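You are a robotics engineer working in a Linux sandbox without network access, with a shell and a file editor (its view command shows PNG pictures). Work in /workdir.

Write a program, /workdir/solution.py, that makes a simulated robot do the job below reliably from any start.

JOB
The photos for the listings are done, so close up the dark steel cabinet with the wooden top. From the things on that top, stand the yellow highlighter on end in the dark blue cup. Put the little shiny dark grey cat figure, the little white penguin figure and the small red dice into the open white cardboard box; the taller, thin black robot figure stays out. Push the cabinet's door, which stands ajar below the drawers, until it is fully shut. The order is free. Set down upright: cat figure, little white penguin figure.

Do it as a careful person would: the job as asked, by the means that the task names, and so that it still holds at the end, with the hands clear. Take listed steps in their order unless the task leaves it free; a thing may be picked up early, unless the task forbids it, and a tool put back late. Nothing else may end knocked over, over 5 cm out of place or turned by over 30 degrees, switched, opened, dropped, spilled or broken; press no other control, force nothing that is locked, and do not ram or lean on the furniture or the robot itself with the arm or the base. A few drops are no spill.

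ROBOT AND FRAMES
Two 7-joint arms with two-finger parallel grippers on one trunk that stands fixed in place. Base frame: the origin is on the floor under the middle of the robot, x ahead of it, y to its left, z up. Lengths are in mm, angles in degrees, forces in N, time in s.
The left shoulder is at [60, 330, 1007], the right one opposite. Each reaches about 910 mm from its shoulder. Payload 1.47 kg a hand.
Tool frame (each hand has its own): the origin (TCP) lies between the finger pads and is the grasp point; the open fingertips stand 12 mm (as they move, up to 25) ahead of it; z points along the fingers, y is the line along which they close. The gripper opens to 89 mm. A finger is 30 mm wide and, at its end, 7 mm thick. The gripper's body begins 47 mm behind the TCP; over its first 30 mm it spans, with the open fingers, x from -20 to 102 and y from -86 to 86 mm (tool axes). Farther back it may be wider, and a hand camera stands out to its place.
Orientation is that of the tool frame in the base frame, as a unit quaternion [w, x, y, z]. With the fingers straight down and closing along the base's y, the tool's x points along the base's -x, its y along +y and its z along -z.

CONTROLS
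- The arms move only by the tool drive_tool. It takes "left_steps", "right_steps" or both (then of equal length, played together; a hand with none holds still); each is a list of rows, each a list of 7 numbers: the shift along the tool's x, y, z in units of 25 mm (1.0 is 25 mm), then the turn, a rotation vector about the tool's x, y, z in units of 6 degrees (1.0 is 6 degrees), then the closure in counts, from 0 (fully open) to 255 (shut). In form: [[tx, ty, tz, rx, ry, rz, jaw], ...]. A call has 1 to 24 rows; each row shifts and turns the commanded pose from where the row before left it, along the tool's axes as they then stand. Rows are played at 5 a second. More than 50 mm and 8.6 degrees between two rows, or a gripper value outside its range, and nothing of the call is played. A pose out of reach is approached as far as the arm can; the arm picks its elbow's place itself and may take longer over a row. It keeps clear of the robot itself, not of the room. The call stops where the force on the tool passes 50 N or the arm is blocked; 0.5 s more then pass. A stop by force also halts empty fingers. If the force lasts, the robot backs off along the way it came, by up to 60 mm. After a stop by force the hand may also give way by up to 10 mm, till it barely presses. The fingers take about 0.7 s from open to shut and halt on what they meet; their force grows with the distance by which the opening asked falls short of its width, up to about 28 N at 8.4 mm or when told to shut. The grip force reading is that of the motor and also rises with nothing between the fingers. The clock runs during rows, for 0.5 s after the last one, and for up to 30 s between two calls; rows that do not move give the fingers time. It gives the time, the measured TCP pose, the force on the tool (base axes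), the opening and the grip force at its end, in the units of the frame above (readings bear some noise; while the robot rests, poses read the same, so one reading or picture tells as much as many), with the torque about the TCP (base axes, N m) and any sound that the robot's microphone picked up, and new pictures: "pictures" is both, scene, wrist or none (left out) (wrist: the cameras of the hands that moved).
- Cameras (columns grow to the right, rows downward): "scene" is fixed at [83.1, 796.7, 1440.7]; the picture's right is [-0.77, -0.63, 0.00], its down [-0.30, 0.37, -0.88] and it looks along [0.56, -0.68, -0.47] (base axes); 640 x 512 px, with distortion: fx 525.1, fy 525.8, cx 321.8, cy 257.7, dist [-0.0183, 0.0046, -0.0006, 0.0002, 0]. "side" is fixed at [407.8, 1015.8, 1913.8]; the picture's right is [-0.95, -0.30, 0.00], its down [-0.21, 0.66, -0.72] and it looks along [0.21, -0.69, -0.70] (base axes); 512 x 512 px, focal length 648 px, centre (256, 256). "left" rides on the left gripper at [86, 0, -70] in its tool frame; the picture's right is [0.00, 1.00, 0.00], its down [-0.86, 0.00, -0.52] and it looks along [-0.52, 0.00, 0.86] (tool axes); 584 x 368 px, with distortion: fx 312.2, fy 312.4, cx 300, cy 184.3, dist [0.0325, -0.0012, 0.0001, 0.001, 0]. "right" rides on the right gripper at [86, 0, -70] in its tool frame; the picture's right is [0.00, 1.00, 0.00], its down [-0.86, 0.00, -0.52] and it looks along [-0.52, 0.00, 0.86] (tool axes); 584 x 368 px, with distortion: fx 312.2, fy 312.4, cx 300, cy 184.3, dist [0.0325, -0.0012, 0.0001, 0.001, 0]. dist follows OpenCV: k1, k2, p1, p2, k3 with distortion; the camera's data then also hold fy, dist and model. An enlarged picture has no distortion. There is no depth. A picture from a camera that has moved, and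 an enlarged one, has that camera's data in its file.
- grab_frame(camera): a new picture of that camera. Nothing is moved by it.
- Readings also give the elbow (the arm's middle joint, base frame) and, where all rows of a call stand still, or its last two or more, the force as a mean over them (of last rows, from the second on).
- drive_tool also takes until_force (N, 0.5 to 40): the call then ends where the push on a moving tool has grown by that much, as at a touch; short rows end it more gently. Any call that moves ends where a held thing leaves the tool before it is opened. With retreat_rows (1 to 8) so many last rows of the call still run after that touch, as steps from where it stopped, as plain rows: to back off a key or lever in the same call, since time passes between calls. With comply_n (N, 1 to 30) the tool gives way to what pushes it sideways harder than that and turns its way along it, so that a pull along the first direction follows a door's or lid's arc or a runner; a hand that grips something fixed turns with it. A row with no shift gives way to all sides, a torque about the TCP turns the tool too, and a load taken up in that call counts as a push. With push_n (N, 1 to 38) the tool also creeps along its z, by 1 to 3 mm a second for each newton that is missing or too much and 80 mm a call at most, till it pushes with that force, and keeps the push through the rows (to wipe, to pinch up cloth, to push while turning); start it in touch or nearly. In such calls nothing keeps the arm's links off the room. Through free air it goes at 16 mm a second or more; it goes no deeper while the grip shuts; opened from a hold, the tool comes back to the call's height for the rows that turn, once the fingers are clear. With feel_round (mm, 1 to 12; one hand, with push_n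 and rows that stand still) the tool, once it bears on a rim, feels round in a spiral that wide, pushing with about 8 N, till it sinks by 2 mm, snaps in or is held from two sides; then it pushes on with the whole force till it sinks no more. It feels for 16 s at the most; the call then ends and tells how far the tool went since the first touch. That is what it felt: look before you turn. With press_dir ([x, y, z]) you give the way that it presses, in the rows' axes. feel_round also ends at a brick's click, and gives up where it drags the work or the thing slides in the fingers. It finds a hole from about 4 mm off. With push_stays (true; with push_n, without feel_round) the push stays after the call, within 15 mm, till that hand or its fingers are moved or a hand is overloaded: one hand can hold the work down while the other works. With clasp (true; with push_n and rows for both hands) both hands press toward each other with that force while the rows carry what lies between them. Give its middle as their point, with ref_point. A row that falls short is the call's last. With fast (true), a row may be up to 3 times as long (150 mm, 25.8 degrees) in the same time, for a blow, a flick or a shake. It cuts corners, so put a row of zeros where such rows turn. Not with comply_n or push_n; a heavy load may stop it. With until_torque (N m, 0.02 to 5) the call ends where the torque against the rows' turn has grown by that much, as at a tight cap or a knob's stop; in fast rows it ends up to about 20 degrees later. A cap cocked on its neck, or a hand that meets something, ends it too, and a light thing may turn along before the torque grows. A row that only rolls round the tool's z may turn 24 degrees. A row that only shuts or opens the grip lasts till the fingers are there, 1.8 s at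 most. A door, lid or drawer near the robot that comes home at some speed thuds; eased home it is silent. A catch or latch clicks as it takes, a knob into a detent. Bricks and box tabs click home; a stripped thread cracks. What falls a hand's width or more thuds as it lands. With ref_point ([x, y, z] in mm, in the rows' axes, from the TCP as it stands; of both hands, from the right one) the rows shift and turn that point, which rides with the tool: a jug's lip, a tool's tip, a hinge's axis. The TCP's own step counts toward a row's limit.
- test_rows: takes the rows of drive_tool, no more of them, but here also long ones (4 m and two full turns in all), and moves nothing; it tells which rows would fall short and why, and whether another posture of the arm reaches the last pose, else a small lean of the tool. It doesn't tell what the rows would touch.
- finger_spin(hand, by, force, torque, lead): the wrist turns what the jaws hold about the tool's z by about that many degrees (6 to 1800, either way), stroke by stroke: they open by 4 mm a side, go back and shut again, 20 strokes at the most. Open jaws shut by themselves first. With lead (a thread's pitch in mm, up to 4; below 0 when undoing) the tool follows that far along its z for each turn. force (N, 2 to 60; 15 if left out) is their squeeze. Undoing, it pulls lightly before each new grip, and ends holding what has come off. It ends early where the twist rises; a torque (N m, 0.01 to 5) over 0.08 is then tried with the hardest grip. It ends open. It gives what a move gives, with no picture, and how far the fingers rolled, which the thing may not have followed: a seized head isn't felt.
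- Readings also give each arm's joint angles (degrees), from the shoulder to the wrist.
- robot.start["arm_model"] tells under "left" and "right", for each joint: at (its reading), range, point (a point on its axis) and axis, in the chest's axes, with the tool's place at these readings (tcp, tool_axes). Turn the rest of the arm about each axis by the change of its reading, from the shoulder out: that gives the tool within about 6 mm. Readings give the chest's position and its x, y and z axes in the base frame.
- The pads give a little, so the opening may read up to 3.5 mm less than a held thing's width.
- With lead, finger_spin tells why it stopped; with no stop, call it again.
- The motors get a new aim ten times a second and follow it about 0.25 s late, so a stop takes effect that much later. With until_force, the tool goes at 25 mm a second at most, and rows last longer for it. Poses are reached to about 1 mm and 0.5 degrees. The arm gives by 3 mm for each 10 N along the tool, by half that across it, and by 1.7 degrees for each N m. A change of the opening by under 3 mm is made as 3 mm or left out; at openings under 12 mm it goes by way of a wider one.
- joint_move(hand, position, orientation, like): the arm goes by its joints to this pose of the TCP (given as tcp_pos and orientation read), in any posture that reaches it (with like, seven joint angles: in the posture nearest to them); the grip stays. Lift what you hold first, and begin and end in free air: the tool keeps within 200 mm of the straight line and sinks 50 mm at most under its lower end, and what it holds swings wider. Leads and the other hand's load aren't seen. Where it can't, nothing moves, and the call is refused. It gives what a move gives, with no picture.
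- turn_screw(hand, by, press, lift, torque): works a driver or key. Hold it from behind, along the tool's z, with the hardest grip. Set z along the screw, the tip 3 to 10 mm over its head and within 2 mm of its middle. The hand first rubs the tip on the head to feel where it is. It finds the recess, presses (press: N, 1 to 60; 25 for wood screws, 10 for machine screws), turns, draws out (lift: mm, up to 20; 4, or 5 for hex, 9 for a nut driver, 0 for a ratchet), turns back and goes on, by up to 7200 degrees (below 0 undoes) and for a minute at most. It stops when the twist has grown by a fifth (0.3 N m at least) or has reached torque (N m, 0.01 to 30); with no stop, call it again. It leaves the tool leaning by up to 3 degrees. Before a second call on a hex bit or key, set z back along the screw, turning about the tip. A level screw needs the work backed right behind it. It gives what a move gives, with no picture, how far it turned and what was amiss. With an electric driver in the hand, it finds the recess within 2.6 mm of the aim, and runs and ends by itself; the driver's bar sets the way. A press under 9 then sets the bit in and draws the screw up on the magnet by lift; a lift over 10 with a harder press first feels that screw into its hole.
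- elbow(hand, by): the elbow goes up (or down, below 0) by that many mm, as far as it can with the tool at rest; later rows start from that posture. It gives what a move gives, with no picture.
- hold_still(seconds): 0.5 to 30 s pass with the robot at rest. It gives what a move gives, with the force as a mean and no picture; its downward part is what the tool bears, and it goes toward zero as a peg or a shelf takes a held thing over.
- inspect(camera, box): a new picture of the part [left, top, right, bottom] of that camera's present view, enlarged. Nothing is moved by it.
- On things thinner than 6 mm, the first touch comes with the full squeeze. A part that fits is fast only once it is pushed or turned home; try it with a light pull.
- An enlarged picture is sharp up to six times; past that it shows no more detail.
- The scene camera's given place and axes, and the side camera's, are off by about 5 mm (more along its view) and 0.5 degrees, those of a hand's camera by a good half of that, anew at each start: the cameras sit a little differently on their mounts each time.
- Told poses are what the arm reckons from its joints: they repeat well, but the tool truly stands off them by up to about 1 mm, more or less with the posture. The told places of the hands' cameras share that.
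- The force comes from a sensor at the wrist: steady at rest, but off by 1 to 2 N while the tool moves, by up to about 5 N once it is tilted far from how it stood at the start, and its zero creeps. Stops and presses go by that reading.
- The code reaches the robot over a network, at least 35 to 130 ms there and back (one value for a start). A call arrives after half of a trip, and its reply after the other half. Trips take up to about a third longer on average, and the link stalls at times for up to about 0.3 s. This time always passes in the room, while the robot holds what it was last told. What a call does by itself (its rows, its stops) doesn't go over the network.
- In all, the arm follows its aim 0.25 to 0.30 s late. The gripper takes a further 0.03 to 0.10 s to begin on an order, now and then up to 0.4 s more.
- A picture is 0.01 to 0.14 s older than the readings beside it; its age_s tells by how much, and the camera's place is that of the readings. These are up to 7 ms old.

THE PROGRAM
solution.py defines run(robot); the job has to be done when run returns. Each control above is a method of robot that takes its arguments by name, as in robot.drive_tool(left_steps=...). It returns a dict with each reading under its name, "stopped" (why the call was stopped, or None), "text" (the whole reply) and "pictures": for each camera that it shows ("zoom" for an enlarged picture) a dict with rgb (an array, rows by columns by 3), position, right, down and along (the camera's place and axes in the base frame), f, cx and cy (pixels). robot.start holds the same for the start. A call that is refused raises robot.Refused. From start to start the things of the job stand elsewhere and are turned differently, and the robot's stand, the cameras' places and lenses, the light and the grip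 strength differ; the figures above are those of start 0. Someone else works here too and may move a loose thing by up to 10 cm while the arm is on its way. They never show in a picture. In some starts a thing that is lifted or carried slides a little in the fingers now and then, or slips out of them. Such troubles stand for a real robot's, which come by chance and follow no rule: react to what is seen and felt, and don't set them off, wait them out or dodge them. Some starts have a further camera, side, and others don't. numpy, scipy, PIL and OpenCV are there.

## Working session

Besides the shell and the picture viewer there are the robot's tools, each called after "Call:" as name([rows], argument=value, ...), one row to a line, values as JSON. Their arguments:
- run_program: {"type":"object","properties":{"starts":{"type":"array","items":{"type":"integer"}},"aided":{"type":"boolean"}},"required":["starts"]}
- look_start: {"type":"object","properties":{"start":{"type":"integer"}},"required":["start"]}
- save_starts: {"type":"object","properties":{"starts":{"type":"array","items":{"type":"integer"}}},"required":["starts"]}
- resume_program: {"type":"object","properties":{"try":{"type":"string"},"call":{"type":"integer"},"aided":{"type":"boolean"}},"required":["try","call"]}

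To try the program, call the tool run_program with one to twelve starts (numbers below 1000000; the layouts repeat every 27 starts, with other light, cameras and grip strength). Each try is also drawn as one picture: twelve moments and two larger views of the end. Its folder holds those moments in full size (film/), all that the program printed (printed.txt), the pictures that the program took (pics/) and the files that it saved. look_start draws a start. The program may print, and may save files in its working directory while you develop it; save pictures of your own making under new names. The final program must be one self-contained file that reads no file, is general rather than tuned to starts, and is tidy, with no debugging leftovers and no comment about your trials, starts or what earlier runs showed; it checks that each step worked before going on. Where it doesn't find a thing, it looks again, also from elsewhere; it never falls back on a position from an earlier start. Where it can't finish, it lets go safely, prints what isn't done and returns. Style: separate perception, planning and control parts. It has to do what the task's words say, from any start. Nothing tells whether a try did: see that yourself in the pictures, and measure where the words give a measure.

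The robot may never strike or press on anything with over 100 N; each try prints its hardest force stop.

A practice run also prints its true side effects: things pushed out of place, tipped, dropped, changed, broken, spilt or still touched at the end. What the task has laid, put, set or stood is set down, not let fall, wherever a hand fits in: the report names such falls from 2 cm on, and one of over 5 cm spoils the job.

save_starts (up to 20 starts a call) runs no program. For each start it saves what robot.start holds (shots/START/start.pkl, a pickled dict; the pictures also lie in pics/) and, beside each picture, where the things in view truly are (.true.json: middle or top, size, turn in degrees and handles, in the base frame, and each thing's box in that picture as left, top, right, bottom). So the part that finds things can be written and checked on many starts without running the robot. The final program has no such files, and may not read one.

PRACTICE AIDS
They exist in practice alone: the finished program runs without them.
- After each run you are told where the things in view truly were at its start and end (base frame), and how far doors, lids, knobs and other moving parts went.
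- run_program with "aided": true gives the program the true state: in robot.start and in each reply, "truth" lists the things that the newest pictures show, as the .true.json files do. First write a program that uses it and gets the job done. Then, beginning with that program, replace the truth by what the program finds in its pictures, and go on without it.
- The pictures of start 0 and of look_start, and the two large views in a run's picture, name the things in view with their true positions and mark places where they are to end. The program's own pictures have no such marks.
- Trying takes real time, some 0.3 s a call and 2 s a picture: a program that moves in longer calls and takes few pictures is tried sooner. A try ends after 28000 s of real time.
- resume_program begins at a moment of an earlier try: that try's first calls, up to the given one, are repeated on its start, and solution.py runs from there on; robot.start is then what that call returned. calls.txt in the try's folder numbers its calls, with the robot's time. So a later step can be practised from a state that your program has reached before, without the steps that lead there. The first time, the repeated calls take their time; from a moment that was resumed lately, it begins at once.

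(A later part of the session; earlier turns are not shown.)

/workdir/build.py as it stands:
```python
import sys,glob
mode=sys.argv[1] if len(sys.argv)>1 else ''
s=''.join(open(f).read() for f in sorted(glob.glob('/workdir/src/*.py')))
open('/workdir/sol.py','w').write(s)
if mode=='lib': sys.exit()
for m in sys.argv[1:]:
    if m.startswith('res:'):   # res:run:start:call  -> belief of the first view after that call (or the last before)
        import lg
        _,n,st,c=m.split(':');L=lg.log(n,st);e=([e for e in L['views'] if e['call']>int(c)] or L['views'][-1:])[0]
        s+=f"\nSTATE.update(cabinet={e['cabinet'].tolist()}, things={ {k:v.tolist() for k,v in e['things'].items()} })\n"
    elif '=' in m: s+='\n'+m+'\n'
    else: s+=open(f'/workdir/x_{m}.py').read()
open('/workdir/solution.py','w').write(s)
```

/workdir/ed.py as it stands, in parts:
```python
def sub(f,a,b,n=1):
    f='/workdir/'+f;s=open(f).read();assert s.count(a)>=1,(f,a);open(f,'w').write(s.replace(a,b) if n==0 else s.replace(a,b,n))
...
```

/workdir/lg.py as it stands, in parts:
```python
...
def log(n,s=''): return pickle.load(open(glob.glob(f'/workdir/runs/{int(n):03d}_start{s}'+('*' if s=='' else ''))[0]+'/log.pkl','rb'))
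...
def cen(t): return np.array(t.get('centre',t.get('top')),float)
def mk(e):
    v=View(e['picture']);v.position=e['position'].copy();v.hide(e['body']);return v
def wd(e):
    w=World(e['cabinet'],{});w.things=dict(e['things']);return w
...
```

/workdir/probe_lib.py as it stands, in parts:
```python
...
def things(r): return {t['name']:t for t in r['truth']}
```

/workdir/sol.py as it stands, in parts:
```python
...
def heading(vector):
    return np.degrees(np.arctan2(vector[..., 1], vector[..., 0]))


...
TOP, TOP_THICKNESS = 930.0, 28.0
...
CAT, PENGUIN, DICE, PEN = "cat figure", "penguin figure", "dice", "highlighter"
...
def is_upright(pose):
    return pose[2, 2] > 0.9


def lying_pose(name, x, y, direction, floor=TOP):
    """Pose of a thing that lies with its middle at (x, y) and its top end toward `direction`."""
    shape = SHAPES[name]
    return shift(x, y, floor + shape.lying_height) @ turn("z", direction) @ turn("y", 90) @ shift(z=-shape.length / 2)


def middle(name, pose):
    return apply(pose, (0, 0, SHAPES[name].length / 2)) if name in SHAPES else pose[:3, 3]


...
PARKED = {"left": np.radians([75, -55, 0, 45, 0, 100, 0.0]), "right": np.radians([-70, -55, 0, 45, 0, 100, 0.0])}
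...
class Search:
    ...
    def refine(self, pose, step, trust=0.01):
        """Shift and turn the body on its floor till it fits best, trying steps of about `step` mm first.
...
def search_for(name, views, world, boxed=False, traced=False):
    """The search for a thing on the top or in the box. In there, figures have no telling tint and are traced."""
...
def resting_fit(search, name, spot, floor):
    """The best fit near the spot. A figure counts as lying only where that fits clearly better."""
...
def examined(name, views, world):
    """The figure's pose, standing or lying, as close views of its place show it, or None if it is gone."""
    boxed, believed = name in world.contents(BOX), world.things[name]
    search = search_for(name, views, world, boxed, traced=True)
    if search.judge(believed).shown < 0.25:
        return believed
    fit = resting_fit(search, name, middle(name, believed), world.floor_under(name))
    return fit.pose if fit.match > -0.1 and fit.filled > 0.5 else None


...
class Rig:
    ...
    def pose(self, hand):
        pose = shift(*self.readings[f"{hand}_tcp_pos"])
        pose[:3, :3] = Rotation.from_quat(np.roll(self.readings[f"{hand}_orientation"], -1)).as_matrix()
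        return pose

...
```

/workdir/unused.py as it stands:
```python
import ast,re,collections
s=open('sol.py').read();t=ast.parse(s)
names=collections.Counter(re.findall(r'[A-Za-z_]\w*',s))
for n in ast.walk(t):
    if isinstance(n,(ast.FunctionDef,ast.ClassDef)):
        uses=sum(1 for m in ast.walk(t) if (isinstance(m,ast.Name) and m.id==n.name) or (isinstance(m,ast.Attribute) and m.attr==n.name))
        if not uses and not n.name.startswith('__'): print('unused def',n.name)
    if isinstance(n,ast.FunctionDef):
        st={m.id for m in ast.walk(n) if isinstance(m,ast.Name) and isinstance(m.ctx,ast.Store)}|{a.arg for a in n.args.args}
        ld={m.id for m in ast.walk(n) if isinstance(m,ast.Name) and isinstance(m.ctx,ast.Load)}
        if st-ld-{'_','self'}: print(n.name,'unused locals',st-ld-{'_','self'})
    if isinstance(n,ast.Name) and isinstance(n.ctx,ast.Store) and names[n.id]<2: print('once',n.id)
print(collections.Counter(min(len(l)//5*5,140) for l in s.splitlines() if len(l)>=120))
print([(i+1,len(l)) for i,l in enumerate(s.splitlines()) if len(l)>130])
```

View /workdir/v.png

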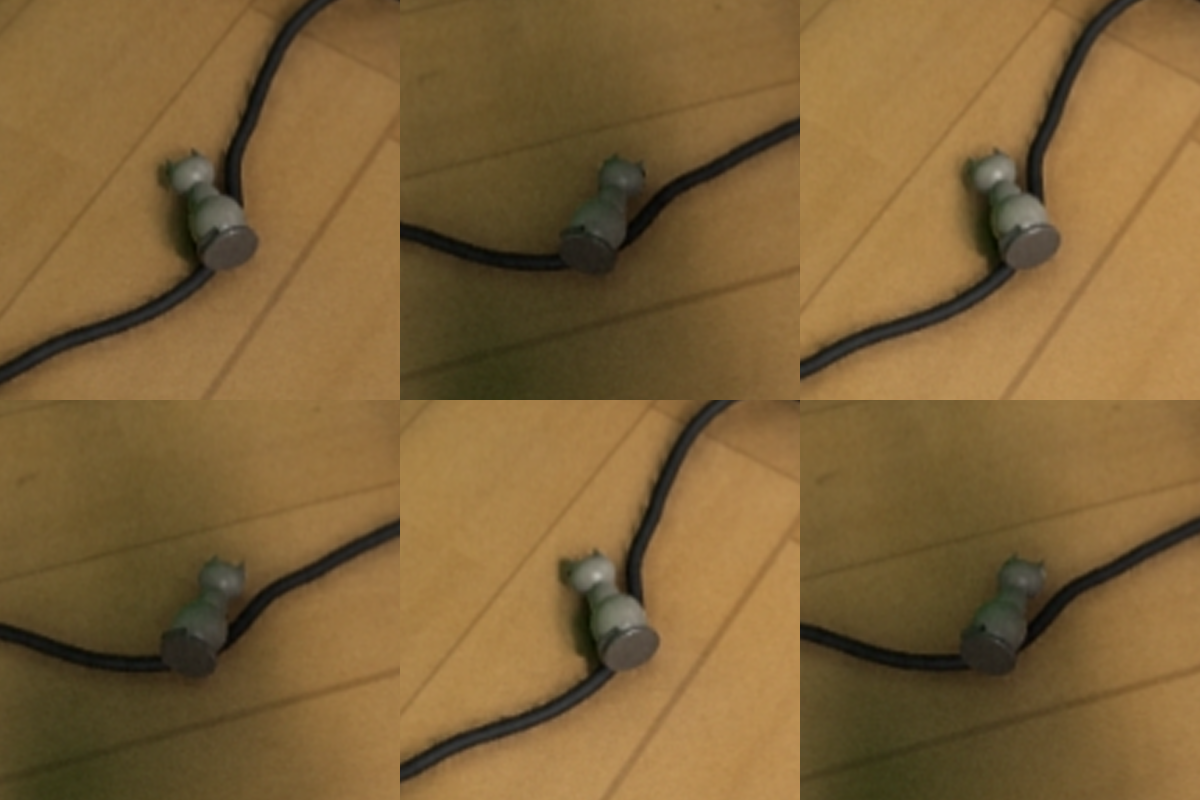

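```bash
cd /workdir && cat src/26_finding.py
```

```text
# ---- Fitting the models to the evidence.

# A pose, the evidence summed over its outlines, the mean evidence there, how light the body is beside the wood,
# and how much of its outline the best view shows, and shows filled.
Fit = namedtuple("Fit", "pose score match light shown filled")
# Width of the most telling patch of each thing, and its height over the floor.
PATCHES = {BOX: (100, 45), CUP: (60, 105), ROBOT_FIGURE: (20, 45), PEN: (15, 8), DICE: (18, 10),
           CAT: (18, 18), PENGUIN: (18, 18)}


class Search:
    """The evidence that some views hold for one body: pairs of a view and its maps for the body's tints."""

    def __init__(self, looks, witnesses):
        self.looks, self.tint, self.witnesses = looks, next(iter(looks)), witnesses
        self.points = np.concatenate([part for parts in looks.values() for part in parts])

    def outlines(self, pose):
        for tint, parts in self.looks.items():
            parts = [apply(pose, part) for part in parts]
            for view, maps in self.witnesses:
                yield view, maps[tint], *view.outline(parts)

    def score(self, pose):
        return sum(float((evidence[window] * mask).sum()) for _, evidence, window, mask in self.outlines(pose))

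    def match(self, pose):
        weight = sum(float((np.abs(evidence[window]) * mask).sum())
                     for _, evidence, window, mask in self.outlines(pose))
        return self.score(pose) / max(weight, 1)

    def judge(self, pose):
        shown, filled, lights = 0.0, 0.0, [[0.0]]
        for view, evidence, window, mask in islice(self.outlines(pose), len(self.witnesses)):
            pixels = view.project(apply(pose, np.concatenate(self.looks[self.tint]))).astype(np.float32)
            whole = max(mask.sum(), 1, 0.8 * cv2.contourArea(cv2.convexHull(pixels)) if len(pixels) else np.inf)
            inside = evidence[window] * mask
            shown, filled = max(shown, np.sum(np.abs(inside) > 0.3) / whole), max(filled, np.sum(inside > 0.3) / whole)
            lights.append(view.light[window][inside > 0.3])
        return Fit(pose, self.score(pose), self.match(pose), np.percentile(np.concatenate(lights), 70), shown, filled)

    def refine(self, pose, step, trust=0.01):
        """Shift and turn the body on its floor till it fits best, trying steps of about `step` mm first.

        With more trust in the given pose, it takes clearer evidence to move it.
        """
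        centre, lever = apply(pose, self.points.mean(0)), np.ptp(self.points, axis=0).max() / 2
        drag = trust * lever * sum((view.focus[0] / norm(view.position - centre)) ** 2 for view, _ in self.witnesses)

        def changed(change):
            return moved(turn("z", np.degrees(change[2] / lever)) @ moved(pose, -centre), centre + (*change[:2], 0))

        def cost(change):
            return drag * norm(change) - self.score(changed(change))

        change = np.zeros(3)
        for size in (step, -step / 3):
            simplex = change + np.r_[np.zeros((1, 3)), size * np.eye(3)]
            change = minimize(cost, change, method="Nelder-Mead",
                              options=dict(initial_simplex=simplex, xatol=0.3, fatol=np.inf)).x
        return self.judge(changed(change))

    def seeds(self, width, height, count=3):
        """Spots at that height behind the densest patches of evidence."""
        spots = []
        for view, maps in self.witnesses:
            size = max(3, int(0.7 * width * view.scale))
            density = cv2.blur(maps[self.tint], (size, size))
            for _ in range(count):
                _, peak, _, pixel = cv2.minMaxLoc(cv2.GaussianBlur(density, (0, 0), 2))
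                if peak < 0.05:
                    break
                cv2.circle(density, pixel, 2 * size + 4, -1, -1)
                spot = view.point_at(pixel, height)
                if all(norm(spot - other) > width for other in spots):
                    spots.append(spot)
        return spots

    def best_near(self, poses, step, tries=2):
        """The best fit that grows out of the most promising of the poses."""
        promising = sorted(poses, key=self.score, reverse=True)[:tries]
        return max((self.refine(pose, step) for pose in promising), key=lambda fit: fit.score)


class Tracing(Search):
    """A search of close views that goes mostly by crisp edges along the outline, so that shadows do not mislead it."""

    def support(self, pose):
        """Summed over the views: the evidence within the outline and along it, and the outline's visible length."""
        total = np.zeros(3)
        for (_, maps), (_, evidence, window, mask) in zip(self.witnesses, self.outlines(pose)):
            seen = maps["ground"][window]
            weights = tracer(mask)[seen]
            along = (weights * maps["edges"][window][seen]).sum()
            total += (evidence[window] * mask).sum(), along, weights[:, ::2].sum()
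        return total

    def score(self, pose):
        return self.support(pose) @ (0.3, 6, 0)

    def match(self, pose):
        _, along, length = self.support(pose)
        return along / max(length, 1) - 0.35


def find_cabinet(views, guess=None):
    """The cabinet's frame, from its wooden top."""
    search = Search({"wood": [np.r_[SURFACE, FRONT_EDGE]]},
                    [(view, {"wood": view.tints["wood"] * view.clear}) for view in views])
    if guess is not None:
        return search.refine(guess, 8)
    poses = [shift(x, y) @ turn("z", yaw) @ shift(*-SURFACE.mean(0)[:2])
             for x, y, _ in search.seeds(150, TOP, 2) for yaw in range(-60, 91, 15)]
    return search.best_near(poses, 64, 4) if poses else None


def open_ground(view, world, name, boxed):
    """Pixels that can tell about the thing: those with a known background and nothing else in them."""
    if boxed:
        ground = view.cover(world.things[BOX], [BOX_RIM], -6) & ~view.cover(world.things[BOX], BOX_CREASES, 3)
    else:
        ground = view.cover(world.cabinet, [SURFACE], -5)
        if name in (BOX, CUP):
            ground |= view.cover(world.cabinet, [SURFACE[SURFACE[:, 0] > TOP_BACK - 60], WALL], -5)
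        ground &= ~view.cover(world.cabinet, WIRING, 6)
    for other, pose in world.things.items():
        if other != name and not (boxed and other == BOX):
            ground &= ~view.cover(pose, [part for parts in LOOKS[other].values() for part in parts], 4)
    return ground & view.clear


def search_for(name, views, world, boxed=False, traced=False):
    """The search for a thing on the top or in the box. In there, figures have no telling tint and are traced."""
    witnesses, traced = [], name in FIGURES and (traced or boxed)
    for view in views:
        ground = open_ground(view, world, name, boxed)
        tints = dict(view.tints)
        if boxed:
            tints.update(speck=view.roughness(ground), red=tints["pink"])
        elif name in FIGURES:
            tints["speck"] = np.clip(tints["speck"] + 0.6 * (1 + view.roughness(ground)), -1, 1)
        maps = {tint: tints[tint] * ground for tint in LOOKS[name]}
        witnesses.append((view, {**maps, "edges": view.edges(), "ground": ground} if traced else maps))
    return (Tracing if traced else Search)(LOOKS[name], witnesses)


def resting_fit(search, name, spot, floor):
    """The best fit near the spot. A figure counts as lying only where that fits clearly better."""
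    step, spread, turn_step, fits = 25 if name in (BOX, CUP) else 6, np.zeros(1), 30, []
    if isinstance(search, Tracing):
        step, spread, turn_step = 3, np.arange(-15, 16, 5), 20
    spots = list(product(spot[0] + spread, spot[1] + spread))
    if name != PEN:
        turns = {BOX: range(0, 180, 20), DICE: (0, 30, 60), ROBOT_FIGURE: (0, 60, 120)}.get(name, (0,))
        fits.append(search.best_near([shift(*xy, floor) @ turn("z", yaw) for xy in spots for yaw in turns], step))
    if name == PEN or name in FIGURES:
        slid = shift(z=-12 * (name == PEN))
        poses = [lying_pose(name, *xy, yaw, floor) @ slid for xy in spots for yaw in range(0, 360, turn_step)]
        fits.append(search.best_near(poses, step, 5))
    return max(fits, key=lambda fit: fit.score * max(fit.match + 0.35, 0) * (1.15 if is_upright(fit.pose) else 1))


def sightings(name, views, world, boxed=False):
    """Convincing fits of the thing on the top or in the box, apart from each other, the best first."""
    search, floor = search_for(name, views, world, boxed), TOP + BOX_FLOOR * boxed
    width, height = PATCHES[name]
    fits = [resting_fit(search, name, spot, floor) for spot in search.seeds(width, floor + height)]
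    found = []
    for fit in sorted(fits, key=lambda fit: -fit.score):
        here = middle(name, fit.pose)
        has_room = world.is_within(BOX, apply(fit.pose, search.points)).mean() > 0.95 if boxed else world.on_top(here)
        is_filled = fit.filled > (0.25 if name == CUP else 0.45)
        is_alike = fit.match > 0.1 and (name != ROBOT_FIGURE or fit.light < -0.5)
        if has_room and is_filled and is_alike and all(norm(here - middle(name, other.pose)) > 22 for other in found):
            found.append(fit)
    return found


def find_things(names, views, world, boxed=False):
    """Enter those of the named things in the world that the views show, the large and telling ones first."""
    for name in (CUP, BOX, PEN, DICE, ROBOT_FIGURE):
        for fit in sightings(name, views, world, boxed)[:1] if name in names else ():
            world.things[name] = fit.pose
    options = [[None] + [(name, fit) for fit in sightings(name, views, world, boxed)[:2]]
               for name in FIGURES if name in names]
    choices = sorted((dict(filter(None, choice)) for choice in product(*options)),
                     key=lambda fits: -plausibility(fits, boxed))
    for poses in ({name: fit.pose for name, fit in fits.items()} for fits in choices):
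        if len(poses) < 2 or are_distinct(poses, views, world, boxed):
            world.things.update(poses)
            return


def plausibility(fits, boxed):
    """How well some fits, by the figures' names, are borne out. In the shade of the box, brightness tells nothing."""
    return sum(fit.match if boxed else np.log(fit.score / 5) - ((fit.light - FIGURE_LIGHT[name]) / 0.4) ** 2
               for name, fit in fits.items())


def are_distinct(poses, views, world, boxed):
    """Whether each of the figures is borne out by pixels of its own."""
    together = world.with_things({**world.things, **poses})
    return all(search_for(name, views, together, boxed).judge(pose).filled > 0.35 for name, pose in poses.items())


def find_door_angle(views, cabinet):
    """The angle at which the views show the lit top edge of the door standing out, or None."""
    angles = np.arange(6, 61, 0.5)
    angle, across, along = grid(angles, np.linspace(-14, DOOR_THICKNESS + 14, 13),
                                np.linspace(200, DOOR_WIDTH - 10, 40))
    points = (cabinet @ turn("z", -angle) @ shift(across, -along, DOOR_TOP))[:, :3, 3]
    total = np.zeros(len(angles))
    for view in views:
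        if len(pixels := view.project(points)) == len(points):
            pixels = pixels.astype(np.float32).reshape(-1, 40, 2)
            clear = view.clear & ~view.cover(cabinet, [cuboid(*DRAWER_HANDLES)], 6)
            light = cv2.remap(np.where(clear, view.light, np.nan), pixels, None, cv2.INTER_LINEAR,
                              borderValue=np.nan).reshape(len(angles), 13, 40)
            strip, sides = light[:, 5:8].mean(1), (light[:, :3].mean(1), light[:, -3:].mean(1))
            total += sum(np.nan_to_num(np.tanh((strip - side) / 0.15)).mean(1) for side in sides)
    return angles[total.argmax()] if total.max() > 0.3 + 0.35 * len(views) else None
```

```bash
cd /workdir && sed -n 96,121p src/10_models.py; cat src/20_world.py; sed -n 150,215p src/30_planning.py
```

```text
# ---- Furniture, in the cabinet's frame: origin under the door's hinge, x inward, y to the left.
TOP, TOP_THICKNESS = 930.0, 28.0
TOP_FRONT, TOP_BACK, TOP_RIGHT, TOP_LEFT = -3.0, 455.0, -305.0, 695.0
DOOR_WIDTH, DOOR_THICKNESS, DOOR_BOTTOM, DOOR_TOP = 627.0, 20.0, 165.0, 600.0
CARCASS = ((-5, -1300, 0), (TOP_BACK, 700, TOP))
DRAWER_HANDLES = ((-38, -325, 640), (0, -105, 850))
FIXTURES = (
    DRAWER_HANDLES,
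    ((-66, -1000, 920), (TOP_BACK, TOP_RIGHT + 2, 1610)),   # light tent
    ((TOP_BACK, -1500, 0), (600, 1500, 2500)),              # wall
    ((412, -65, TOP), (TOP_BACK, 25, 1105)),                # socket, plug and hanging cord
    ((-38, 200, 640), (0, 445, 850)),                       # drawer handles of the left neighbour
    ((-38, 35, 300), (0, 75, 490)),                         # its door handle
    ((-150, -1300, 600), (0, -630, 900)),                   # open drawers of the right neighbour
    ((-900, -1500, 0), (0, -700, 720)),                     # boxes on the floor
)
UNSEEN_CLUTTER = ((TOP_FRONT, TOP_RIGHT, TOP), (TOP_BACK, TOP_LEFT, TOP + 125))
CORD = ((445, -28), (405, -45), (365, -78), (335, -118), (316, -160), (325, -198), (341, -235),
        (346, -275), (341, -303))
SURFACE = cuboid((TOP_FRONT, TOP_RIGHT, TOP), (TOP_BACK, TOP_LEFT, TOP), 50)
FRONT_EDGE = cuboid((TOP_FRONT, TOP_RIGHT, TOP - TOP_THICKNESS), (TOP_FRONT, TOP_LEFT, TOP), 50)
WALL = cuboid((TOP_BACK, TOP_RIGHT, TOP), (TOP_BACK, TOP_LEFT, TOP + 300), 100)
WIRING = [np.r_[cuboid((*a, TOP), (*a, TOP + 8)), cuboid((*b, TOP), (*b, TOP + 8))] for a, b in zip(CORD, CORD[1:])]
WIRING += [cuboid((425, -65, 1015), (TOP_BACK, 25, 1105)), cuboid((430, -35, TOP), (450, -10, 1015))]

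class World:
    """What the robot believes: the cabinet's frame, the door's angle, the resting things' poses, its own postures."""

    def __init__(self, cabinet, postures):
        self.cabinet, self.door_angle, self.things, self.postures = cabinet, 0.0, {}, postures
        self.held = None

    def on_top(self, point):
        x, y, _ = apply(np.linalg.inv(self.cabinet), point)
        return TOP_FRONT < x < TOP_BACK and TOP_RIGHT < y < TOP_LEFT

    def is_within(self, container, points):
        """Whether the points lie over the floor of the box or the cup."""
        if container not in self.things:
            return np.zeros(np.shape(points)[:-1], bool)
        local = apply(np.linalg.inv(self.things[container]), points)[..., :2]
        return np.all(np.abs(local) < BOX_HALF, -1) if container == BOX else norm(local) < CUP_RIM_RADIUS

    def contents(self, container):
        return [name for name in GOALS
                if name in self.things and self.is_within(container, middle(name, self.things[name]))]

    def floor_under(self, name):
        return TOP + BOX_FLOOR * (name in self.contents(BOX))

    def is_stowed(self, name):
        return name in self.contents(GOALS[name]) and (name not in FIGURES or is_upright(self.things[name]))

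    def missing(self):
        return [name for name in LOOKS if name not in self.things and name != self.held]

    def with_contents(self, name):
        return [name] + (self.contents(name) if name in (BOX, CUP) else [])

    def forget(self, name):
        """Give up the belief in a thing's place, and in that of all it holds."""
        for gone in self.with_contents(name):
            self.things.pop(gone, None)

    def slid(self, name, travel):
        """The world as it would be with the thing, and all it holds, moved along."""
        riders = {rider: moved(self.things[rider], travel) for rider in self.with_contents(name)}
        return self.with_things({**self.things, **riders})

    def with_things(self, things):
        world = copy(self)
        world.things = dict(things)
        return world

    def with_idle_arm_parked(self, busy):
        world = copy(self)
        world.postures = {hand: q if hand == busy else PARKED[hand] for hand, q in self.postures.items()}
        return world


        nearest = np.inf
        for x, y, z, r in spheres:
            apart = np.sqrt((points[0] - x) ** 2 + (points[1] - y) ** 2 + (points[2] - z) ** 2)
            nearest = np.minimum(nearest, apart - r)
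        return nearest
    return distance


def door_blocks(cabinet, angle):
    frame = cabinet @ turn("z", -angle)
    return [block(frame, (0, -DOOR_WIDTH, DOOR_BOTTOM), (DOOR_THICKNESS, 0, DOOR_TOP)),
            block(frame, (-40, -600, 310), (0, -570, 480))]


def carried(poses, spheres):
    """Centres (3, n, m) of spheres that ride with each of the poses."""
    centres = poses[:, :3, :3].astype(np.float32) @ spheres[:, :3].T.astype(np.float32)
    return (centres + poses[:, :3, 3:].astype(np.float32)).transpose(1, 0, 2)


def least_gap(obstacles, centres, radii):
    gap = np.full(centres.shape[1], 1e3)
    for obstacle in obstacles:
        gap = np.minimum(gap, (obstacle(centres) - radii.astype(np.float32)).min(1))
    return gap


def gripper_gap(poses, opening, obstacles, enough=14.0):
    """Clearance of the gripper, exact where it is under `enough`."""
    hull, fine = hull_spheres(opening), gripper_spheres(opening)
    centres, gap = carried(poses, hull), np.full(len(poses), enough)
    for obstacle in obstacles:
        near = np.flatnonzero((least_gap([obstacle], centres, hull[:, 3]) < gap) & (gap > 0))
        for part in np.array_split(near, len(near) // 1000 + 1):
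            gap[part] = np.minimum(gap[part], least_gap([obstacle], carried(poses[part], fine), fine[:, 3]))
    return gap


def shortfall(value, wanted, least):
    """Cost that grows from 0 at `wanted` to 1 at `least`, and is infinite beyond it."""
    lack = np.maximum((wanted - value) / (wanted - least), 0)
    return np.where(lack > 1, np.inf, lack ** 2)


class Space:
    """The room as one arm has to mind it."""

    def __init__(self, world, hand, without=(), door=True):
        self.hand, self.cabinet = hand, world.cabinet
        other = other_hand(hand)
        self.partner = balls(arm_spheres(other, world.postures[other], hull_spheres(FULL_OPENING)) + (0, 0, 0, 20))
        self.stand = [block(np.eye(4), *corners) for corners in STAND]
        self.carcass = block(world.cabinet, *CARCASS)
        self.obstacles = [block(world.cabinet, *corners) for corners in FIXTURES]
        cord = np.concatenate([beads((*a, TOP + 4), (*b, TOP + 4), 7, 25) for a, b in zip(CORD, CORD[1:])])
        self.obstacles.append(balls(placed(world.cabinet, cord)))
        if door:
            self.obstacles += door_blocks(world.cabinet, world.door_angle)
        if not {BOX, CUP} <= set(world.things):
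            self.obstacles.append(block(world.cabinet, *UNSEEN_CLUTTER))
        things = {name: pose for name, pose in world.things.items() if name not in without}
        self.containers = [walls(things[name]) for name, walls in ((BOX, box_walls), (CUP, cup_wall)) if name in things]
        self.obstacles += self.containers
        self.obstacles += [balls(placed(pose, SHAPES[name].spheres)) for name, pose in things.items() if name in SHAPES]

    def arm_gap(self, q):
```

```bash
cd /workdir && cat > t72.py <<'E'
from lg import *
L=log(36,309)
es=[e for e in L['views'] if e['tag']=='examine' and 281<=e['call']<=440]
for a,b in zip(es[::2],es[1::2]):
    w=wd(a); vs=[mk(a),mk(b)]; t=a['truth'][CAT]
    s=search_for(CAT,vs,w,False,traced=True)
    f=resting_fit(s,CAT,middle(CAT,w.things[CAT]),TOP)
    print(a['call'],is_upright(f.pose),middle(CAT,f.pose)-cen(t),round(heading(f.pose[:3,2])),[round(x,2) for x in f[1:]])
    f=s.refine(lying_pose(CAT,837,-256,145),3)
    print('   true',middle(CAT,f.pose)-cen(t),round(heading(f.pose[:3,2])),[round(x,2) for x in f[1:]])
w.things[CAT]=lying_pose(CAT,837,-256,145); w.postures=dict(PARKED)
for fn in (plan_move,plan_fetch,plan_slide):
    m=fn(w,CAT); print(fn.__name__, m and (m.hand, getattr(m,'cost',None)))
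E
OMP_NUM_THREADS=1 python3 t72.py; sed -n 1,110p src/36_door.py
```

```text
287 False [ 0.1 -3.6 -3. ] -38 [np.float64(721.71), np.float64(0.26), np.float64(-0.23), np.float64(0.42), np.float64(0.36)]
   true [ 3.3 -2.2 -3. ] 141 [np.float64(217.71), np.float64(-0.22), np.float64(-0.25), np.float64(0.68), np.float64(0.38)]
335 False [ 0.  -3.6 -3. ] -38 [np.float64(754.5), np.float64(0.28), np.float64(-0.2), np.float64(0.41), np.float64(0.37)]
   true [-8.3  2.3 -3. ] 149 [np.float64(332.39), np.float64(-0.15), np.float64(-0.23), np.float64(0.54), np.float64(0.46)]
383 False [ 0.6 -3.8 -3. ] -38 [np.float64(788.76), np.float64(0.31), np.float64(-0.22), np.float64(0.41), np.float64(0.37)]
   true [ 3.5 -1.8 -3. ] 141 [np.float64(304.03), np.float64(-0.15), np.float64(-0.24), np.float64(0.69), np.float64(0.4)]
431 False [ 0.2 -3.2 -3. ] -39 [np.float64(800.81), np.float64(0.32), np.float64(-0.22), np.float64(0.42), np.float64(0.37)]
   true [ 3.3 -2.1 -3. ] 139 [np.float64(350.32), np.float64(-0.13), np.float64(-0.24), np.float64(0.68), np.float64(0.42)]
plan_move None
plan_fetch ('right', np.float64(-0.6843297444241827))
plan_slide ('right', np.float64(3.576532085947498))
# ---- Pushing things and the door, and places to look from.

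# A way to slide a thing along its floor: the hand and its posture above the start, the jaws' opening as they come and
# go, the tool's poses above the start, at the start, at the end and above the end, the thing's travel, and a cost.
Slide = namedtuple("Slide", "name hand posture opening way travel cost")
HAUL_OPENING = 26


def star(first_heading, lengths):
    """Level offsets of the given lengths in 24 directions, shaped (direction, length, 3)."""
    return turn("z", first_heading + np.arange(0, 360, 15))[:, None, :3, 0] * np.array(lengths)[:, None]


def travel_cost(world, name, travels, obstacles):
    """What it costs to slide the thing by each of the travels. It must keep off other things and the top's edge."""
    spheres = BOX_SPHERES if name == BOX else SHAPES[name].spheres
    poses = [shift(*(part * travels).T) @ world.things[name] for part in np.linspace(0, 1, 12)]
    room = np.array([least_gap(obstacles, carried(pose, spheres), spheres[:, 3]) for pose in poses])
    before, after = (in_frame(world.cabinet, carried(pose, spheres))[0].min(1) for pose in (poses[0], poses[-1]))
    return (shortfall(room.min(0) - np.minimum(room[0], 8), 0, -3) + shortfall(after - np.minimum(before, 80), 0, -30)
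            + norm(travels) / 150)


def slides(world, name, opening, starts, strokes, costs, travels, index):
    """For each of the travels and each hand, the best stroke that it can make. `index` tells each stroke's travel."""
    ends, rise, found = moved(starts, strokes), straight_up(None, starts), []
    ways = np.stack([moved(starts, rise), starts, ends, moved(ends, rise)], 1)
    for space in lone_spaces(world, *world.with_contents(name)):
        reach = np.max([wrist_distance(space.hand, ways[:, stop]) for stop in range(4)], 0)
        cost = costs + travel_cost(world, name, travels, space.obstacles)[index]
        cost += shortfall(-reach, -590, -MOST_WRIST_DISTANCE)
        keep, least = np.flatnonzero(np.isfinite(cost)), np.full(len(cost), 14.0)
        for part, stop in product((0, 0.85, 0.5, 0.15, 0.3, 0.7), (1, 0, 2)):
            poses = moved(ways[keep, stop], part * (ways[keep, stop + 1] - ways[keep, stop])[:, :3, 3])
            least[keep] = np.minimum(least[keep], gripper_gap(poses, opening, space.obstacles))
            keep = keep[least[keep] > 2]
        cost += 2 * shortfall(least, 10, 2)
        keep = best_of_groups(keep, cost, index, 6)
        extra, postures, _ = space.postures(*ways[keep].transpose(1, 0, 2, 3))
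        total = cost[keep] + extra
        found += [Slide(name, space.hand, postures[i], opening, ways[keep[i]], travels[index[keep[i]]], total[i])
                  for i in best_of_groups(np.flatnonzero(np.isfinite(total)), total, index[keep], 1)]
    return found


def nudges(world, name):
    """Slides in which the back of a shut finger pushes a small thing."""
    pose, floor, housing = world.things[name], world.floor_under(name), housing_spheres(0)
    body, travels = placed(pose, SHAPES[name].spheres), star(heading(pose[:3, 2]), (25, 45, 70, 100))
    direction, side, tilt, aside, stand_off, length = grid(
        np.arange(len(travels)), (-90, 90), (-40, -20, 0, 20, 40, 55), (-9, 0, 9), (18, 28), range(travels.shape[1]))
    frames = shift(*middle(name, pose)[:2], floor + 8.5) @ turn("z", heading(travels[direction, 0]))
    along, across, _ = carried(np.linalg.inv(frames), body)
    behind = np.where(np.abs(across - aside[:, None]) < PAD_HALF_WIDTH + body[:, 3], body[:, 3] - along, 0).max(1)
    starts = frames @ shift(-behind - stand_off, aside) @ turn("z", side) @ low_grip(tilt, 6.0)
    strokes = travels[direction, length] + frames[:, :3, 0] * (stand_off - 10)[:, None]
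    costs = np.abs(aside) / 20 + shortfall(gripper_gap(starts, 0, [balls(body)]), 4, 1)
    costs += shortfall((carried(starts, housing)[2] - housing[:, 3]).min(1) - floor, 8, 3)
    return slides(world, name, 0, starts, strokes, costs, travels.reshape(-1, 3), direction * travels.shape[1] + length)


def hauls(world, travels):
    """Slides in which the jaws hold the box by a wall."""
    wall, along, side, tilt = grid(np.arange(4), np.linspace(-0.6, 0.6, 5), (0, 180), (0, 20, 35, 45, 55))
    half_length, half_width = np.array([BOX_HALF, BOX_HALF[::-1]])[wall % 2].T
    on_wall = shift(along * half_length, half_width - BOX_WALL / 2, BOX_HEIGHT - 11)
    starts = world.things[BOX] @ turn("z", 90 * wall) @ on_wall @ turn("z", side) @ low_grip(tilt, 8.0)
    obstacles = lone_spaces(world)[0].obstacles
    gaps = [gripper_gap(moved(starts, part * straight_up(None, starts)), HAUL_OPENING, obstacles) for part in WAY_STEPS]
    costs = 2 * shortfall(np.min(gaps, 0), 11, 5) + along ** 2 + (tilt / 60) ** 2
    start, index = grid(np.flatnonzero(np.isfinite(costs)), np.arange(len(travels)))
    return slides(world, BOX, HAUL_OPENING, starts[start], travels[index], costs[start], travels, index)


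def hardship(world, name, hand):
    """How hemmed in the thing is, and how far from the hand's shoulder."""
    centre = middle(name, world.things[name])
    gaps = np.array([obstacle(centre) for obstacle in Space(world, hand, without=(name,)).obstacles])
    return 6 * shortfall(gaps, 80, -10).sum() + 20 * shortfall(-norm(centre - SHOULDER[hand]), -600, -1200)


def plan_slide(world, name, may_haul=True):
    """A slide after which a hemmed-in thing can be taken, or None: of itself, of the dice beside it or of the box."""
    for other in dict.fromkeys([name] + [DICE] * ({name, DICE} <= set(world.contents(BOX))) + [BOX] * may_haul):
        found = hauls(world, star(0, (35, 70, 120, 180, 250)).reshape(-1, 3)) if other == BOX else nudges(world, other)
        found.sort(key=lambda slide: slide.cost + hardship(world.slid(other, slide.travel), name, slide.hand))
        for rank, slide in enumerate(found[:6]):
            after = world.slid(other, slide.travel)
            may_nudge = other == BOX and rank < 2
            if plan_fetch(after, name) or plan_move(after, name) or (may_nudge and plan_slide(after, name, False)):
                return slide
    return None


def plan_haul_to(world, spot):
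    """A slide that brings the box to the spot or close by, or None."""
    misses = np.r_[np.zeros((1, 3)), star(0, (12, 25))[::3].reshape(-1, 3)]
    travel = spot - world.things[BOX][:3, 3]
    return min(hauls(world, travel + misses), key=lambda slide: slide.cost + norm(slide.travel - travel) / 8,
               default=None)


# A way to push the door: the hand, its posture high above the door, the tool's poses from there down to
# a stand-off in front of the door, and its poses with the fingertips on the door as that swings shut.
Push = namedtuple("Push", "hand posture descent swing")
DOOR_STAND_OFF = 35.0


def door_pushes(world):
    """Ways to push the door shut with the fingertips near its top edge, the best first."""
```

```bash
cd /workdir && python3 - <<'E'
from ed import *
sub('src/28_eyes.py','fit.match > -0.1 and fit.filled > 0.5 else None','fit.match > -0.1 and fit.filled > np.clip(0.65 * fit.shown, 0.25, 0.5) else None')
E
python3 build.py dev res:36:309:281 MOST_VIEWS=200 && awk 'length>120' sol.py | wc -l && sed -n 279,283p runs/036_start309/calls.txt
```

```text
0
279 378.6 s joint_move
280 379.9 s joint_move
281 380.0 s grab_frame
282 391.3 s joint_move
283 392.6 s joint_move
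```

Call:
resume_program(try="036_start309", call=281, aided=true)

```text
start 309: the program ran to its end; ended at 726 s after 220 calls; force stops 0; side effects: none; picture: runs/037_start309/film.png
truly, at the start (base frame, mm): highlighter middle [529.0, -134.0, 937.0], turned -110.0 degrees; pen cup top [657.0, -106.0, 934.0], turned 139.0 degrees; little cat figure middle [802.0, -309.0, 955.0], turned 14.0 degrees; open white box top [841.0, 42.0, 933.0], turned 48.0 degrees; little penguin figure middle [555.0, -337.0, 950.0], turned -131.0 degrees; dice middle [714.0, 38.0, 939.0], turned 21.0 degrees; second cabinet door middle [384.0, -371.0, 382.0], turned to 25.0 degrees (shut 0.0, open 110.0); brush cup middle [657.0, -106.0, 985.0], turned 139.0 degrees
truly, at the end (base frame, mm): highlighter middle [667.0, -103.0, 982.0], turned -175.0 degrees; pen cup top [657.0, -106.0, 934.0], turned 139.0 degrees; little cat figure middle [823.0, 17.0, 958.0], turned 22.0 degrees; open white box top [841.0, 42.0, 933.0], turned 48.0 degrees; little penguin figure middle [866.0, 72.0, 953.0], turned -88.0 degrees; dice middle [853.0, 32.0, 942.0], turned 28.0 degrees; second cabinet door middle [519.0, -397.0, 382.0], turned to -0.0 degrees (shut 0.0, open 110.0)
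truly, parts that move: second cabinet door turns from 0 (shut) to 110 (open) degrees: 25 at the start, -0 to 25 on the way, -0 at the end; turntable button slides from 0 (shut) to 2 (open) mm: -0 at the start, -0 to -0 on the way, -0 at the end; third cabinet shallow drawer slides from 0 (shut) to 320 (open) mm: 0 at the start, 0 to 0 on the way, 0 at the end; turntable plate turns from 0 (shut) to 360 (open) degrees: -0 at the start, -0 to -0 on the way, -0 at the end; second cabinet shallow drawer slides from 0 (shut) to 320 (open) mm: 0 at the start, 0 to 0 on the way, 0 at the end; second cabinet tool drawer slides from 0 (shut) to 320 (open) mm: 0 at the start, 0 to 0 on the way, 0 at the end; third cabinet tool drawer slides from 0 (shut) to 320 (open) mm: 0 at the start, 0 to 0 on the way, 0 at the end; third cabinet lowest drawer slides from 0 (shut) to 320 (open) mm: 0 at the start, 0 to 0 on the way, 0 at the end
All done.
```

```bash
cd /workdir && python3 build.py && cp solution.py final_b.py && rm -rf src_v4 && cp -r src src_v4 && python3 -m py_compile solution.py && python3 unused.py; wc -l solution.py; awk 'length>120' solution.py | wc -l; grep -nE "open\(|pickle|truth|TODO|debug" solution.py; head -30 solution.py; diff final_a.py final_b.py | grep -c '^[<>]'
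```

```text
unused def run
Counter({120: 9})
[]
2186 solution.py
0
"""Clear the cabinet's top into the cup and the box, and push the cabinet's door shut.

Parts: models (sizes of the furniture, the things and the robot), perception (pictures to poses),
planning (grasps, set-downs and free paths), control (robot calls) and the job itself.
Lengths are in mm, poses are 4x4 matrices in the base frame, joint angles are in radians.
"""
from collections import namedtuple
from copy import copy
from itertools import islice, product

import cv2
import numpy as np
from scipy.optimize import minimize
from scipy.sparse.csgraph import dijkstra
from scipy.spatial.transform import Rotation

# ======================================================================================
# MODELS
# ======================================================================================

HANDS = ("left", "right")
UP = np.array([0.0, 0.0, 1.0])


class Setback(Exception):
    """A step did not work out; the job looks again and plans anew."""


def shift(x=0.0, y=0.0, z=0.0):
    """Translation(s) as pose matrices; the arguments broadcast."""
60
```

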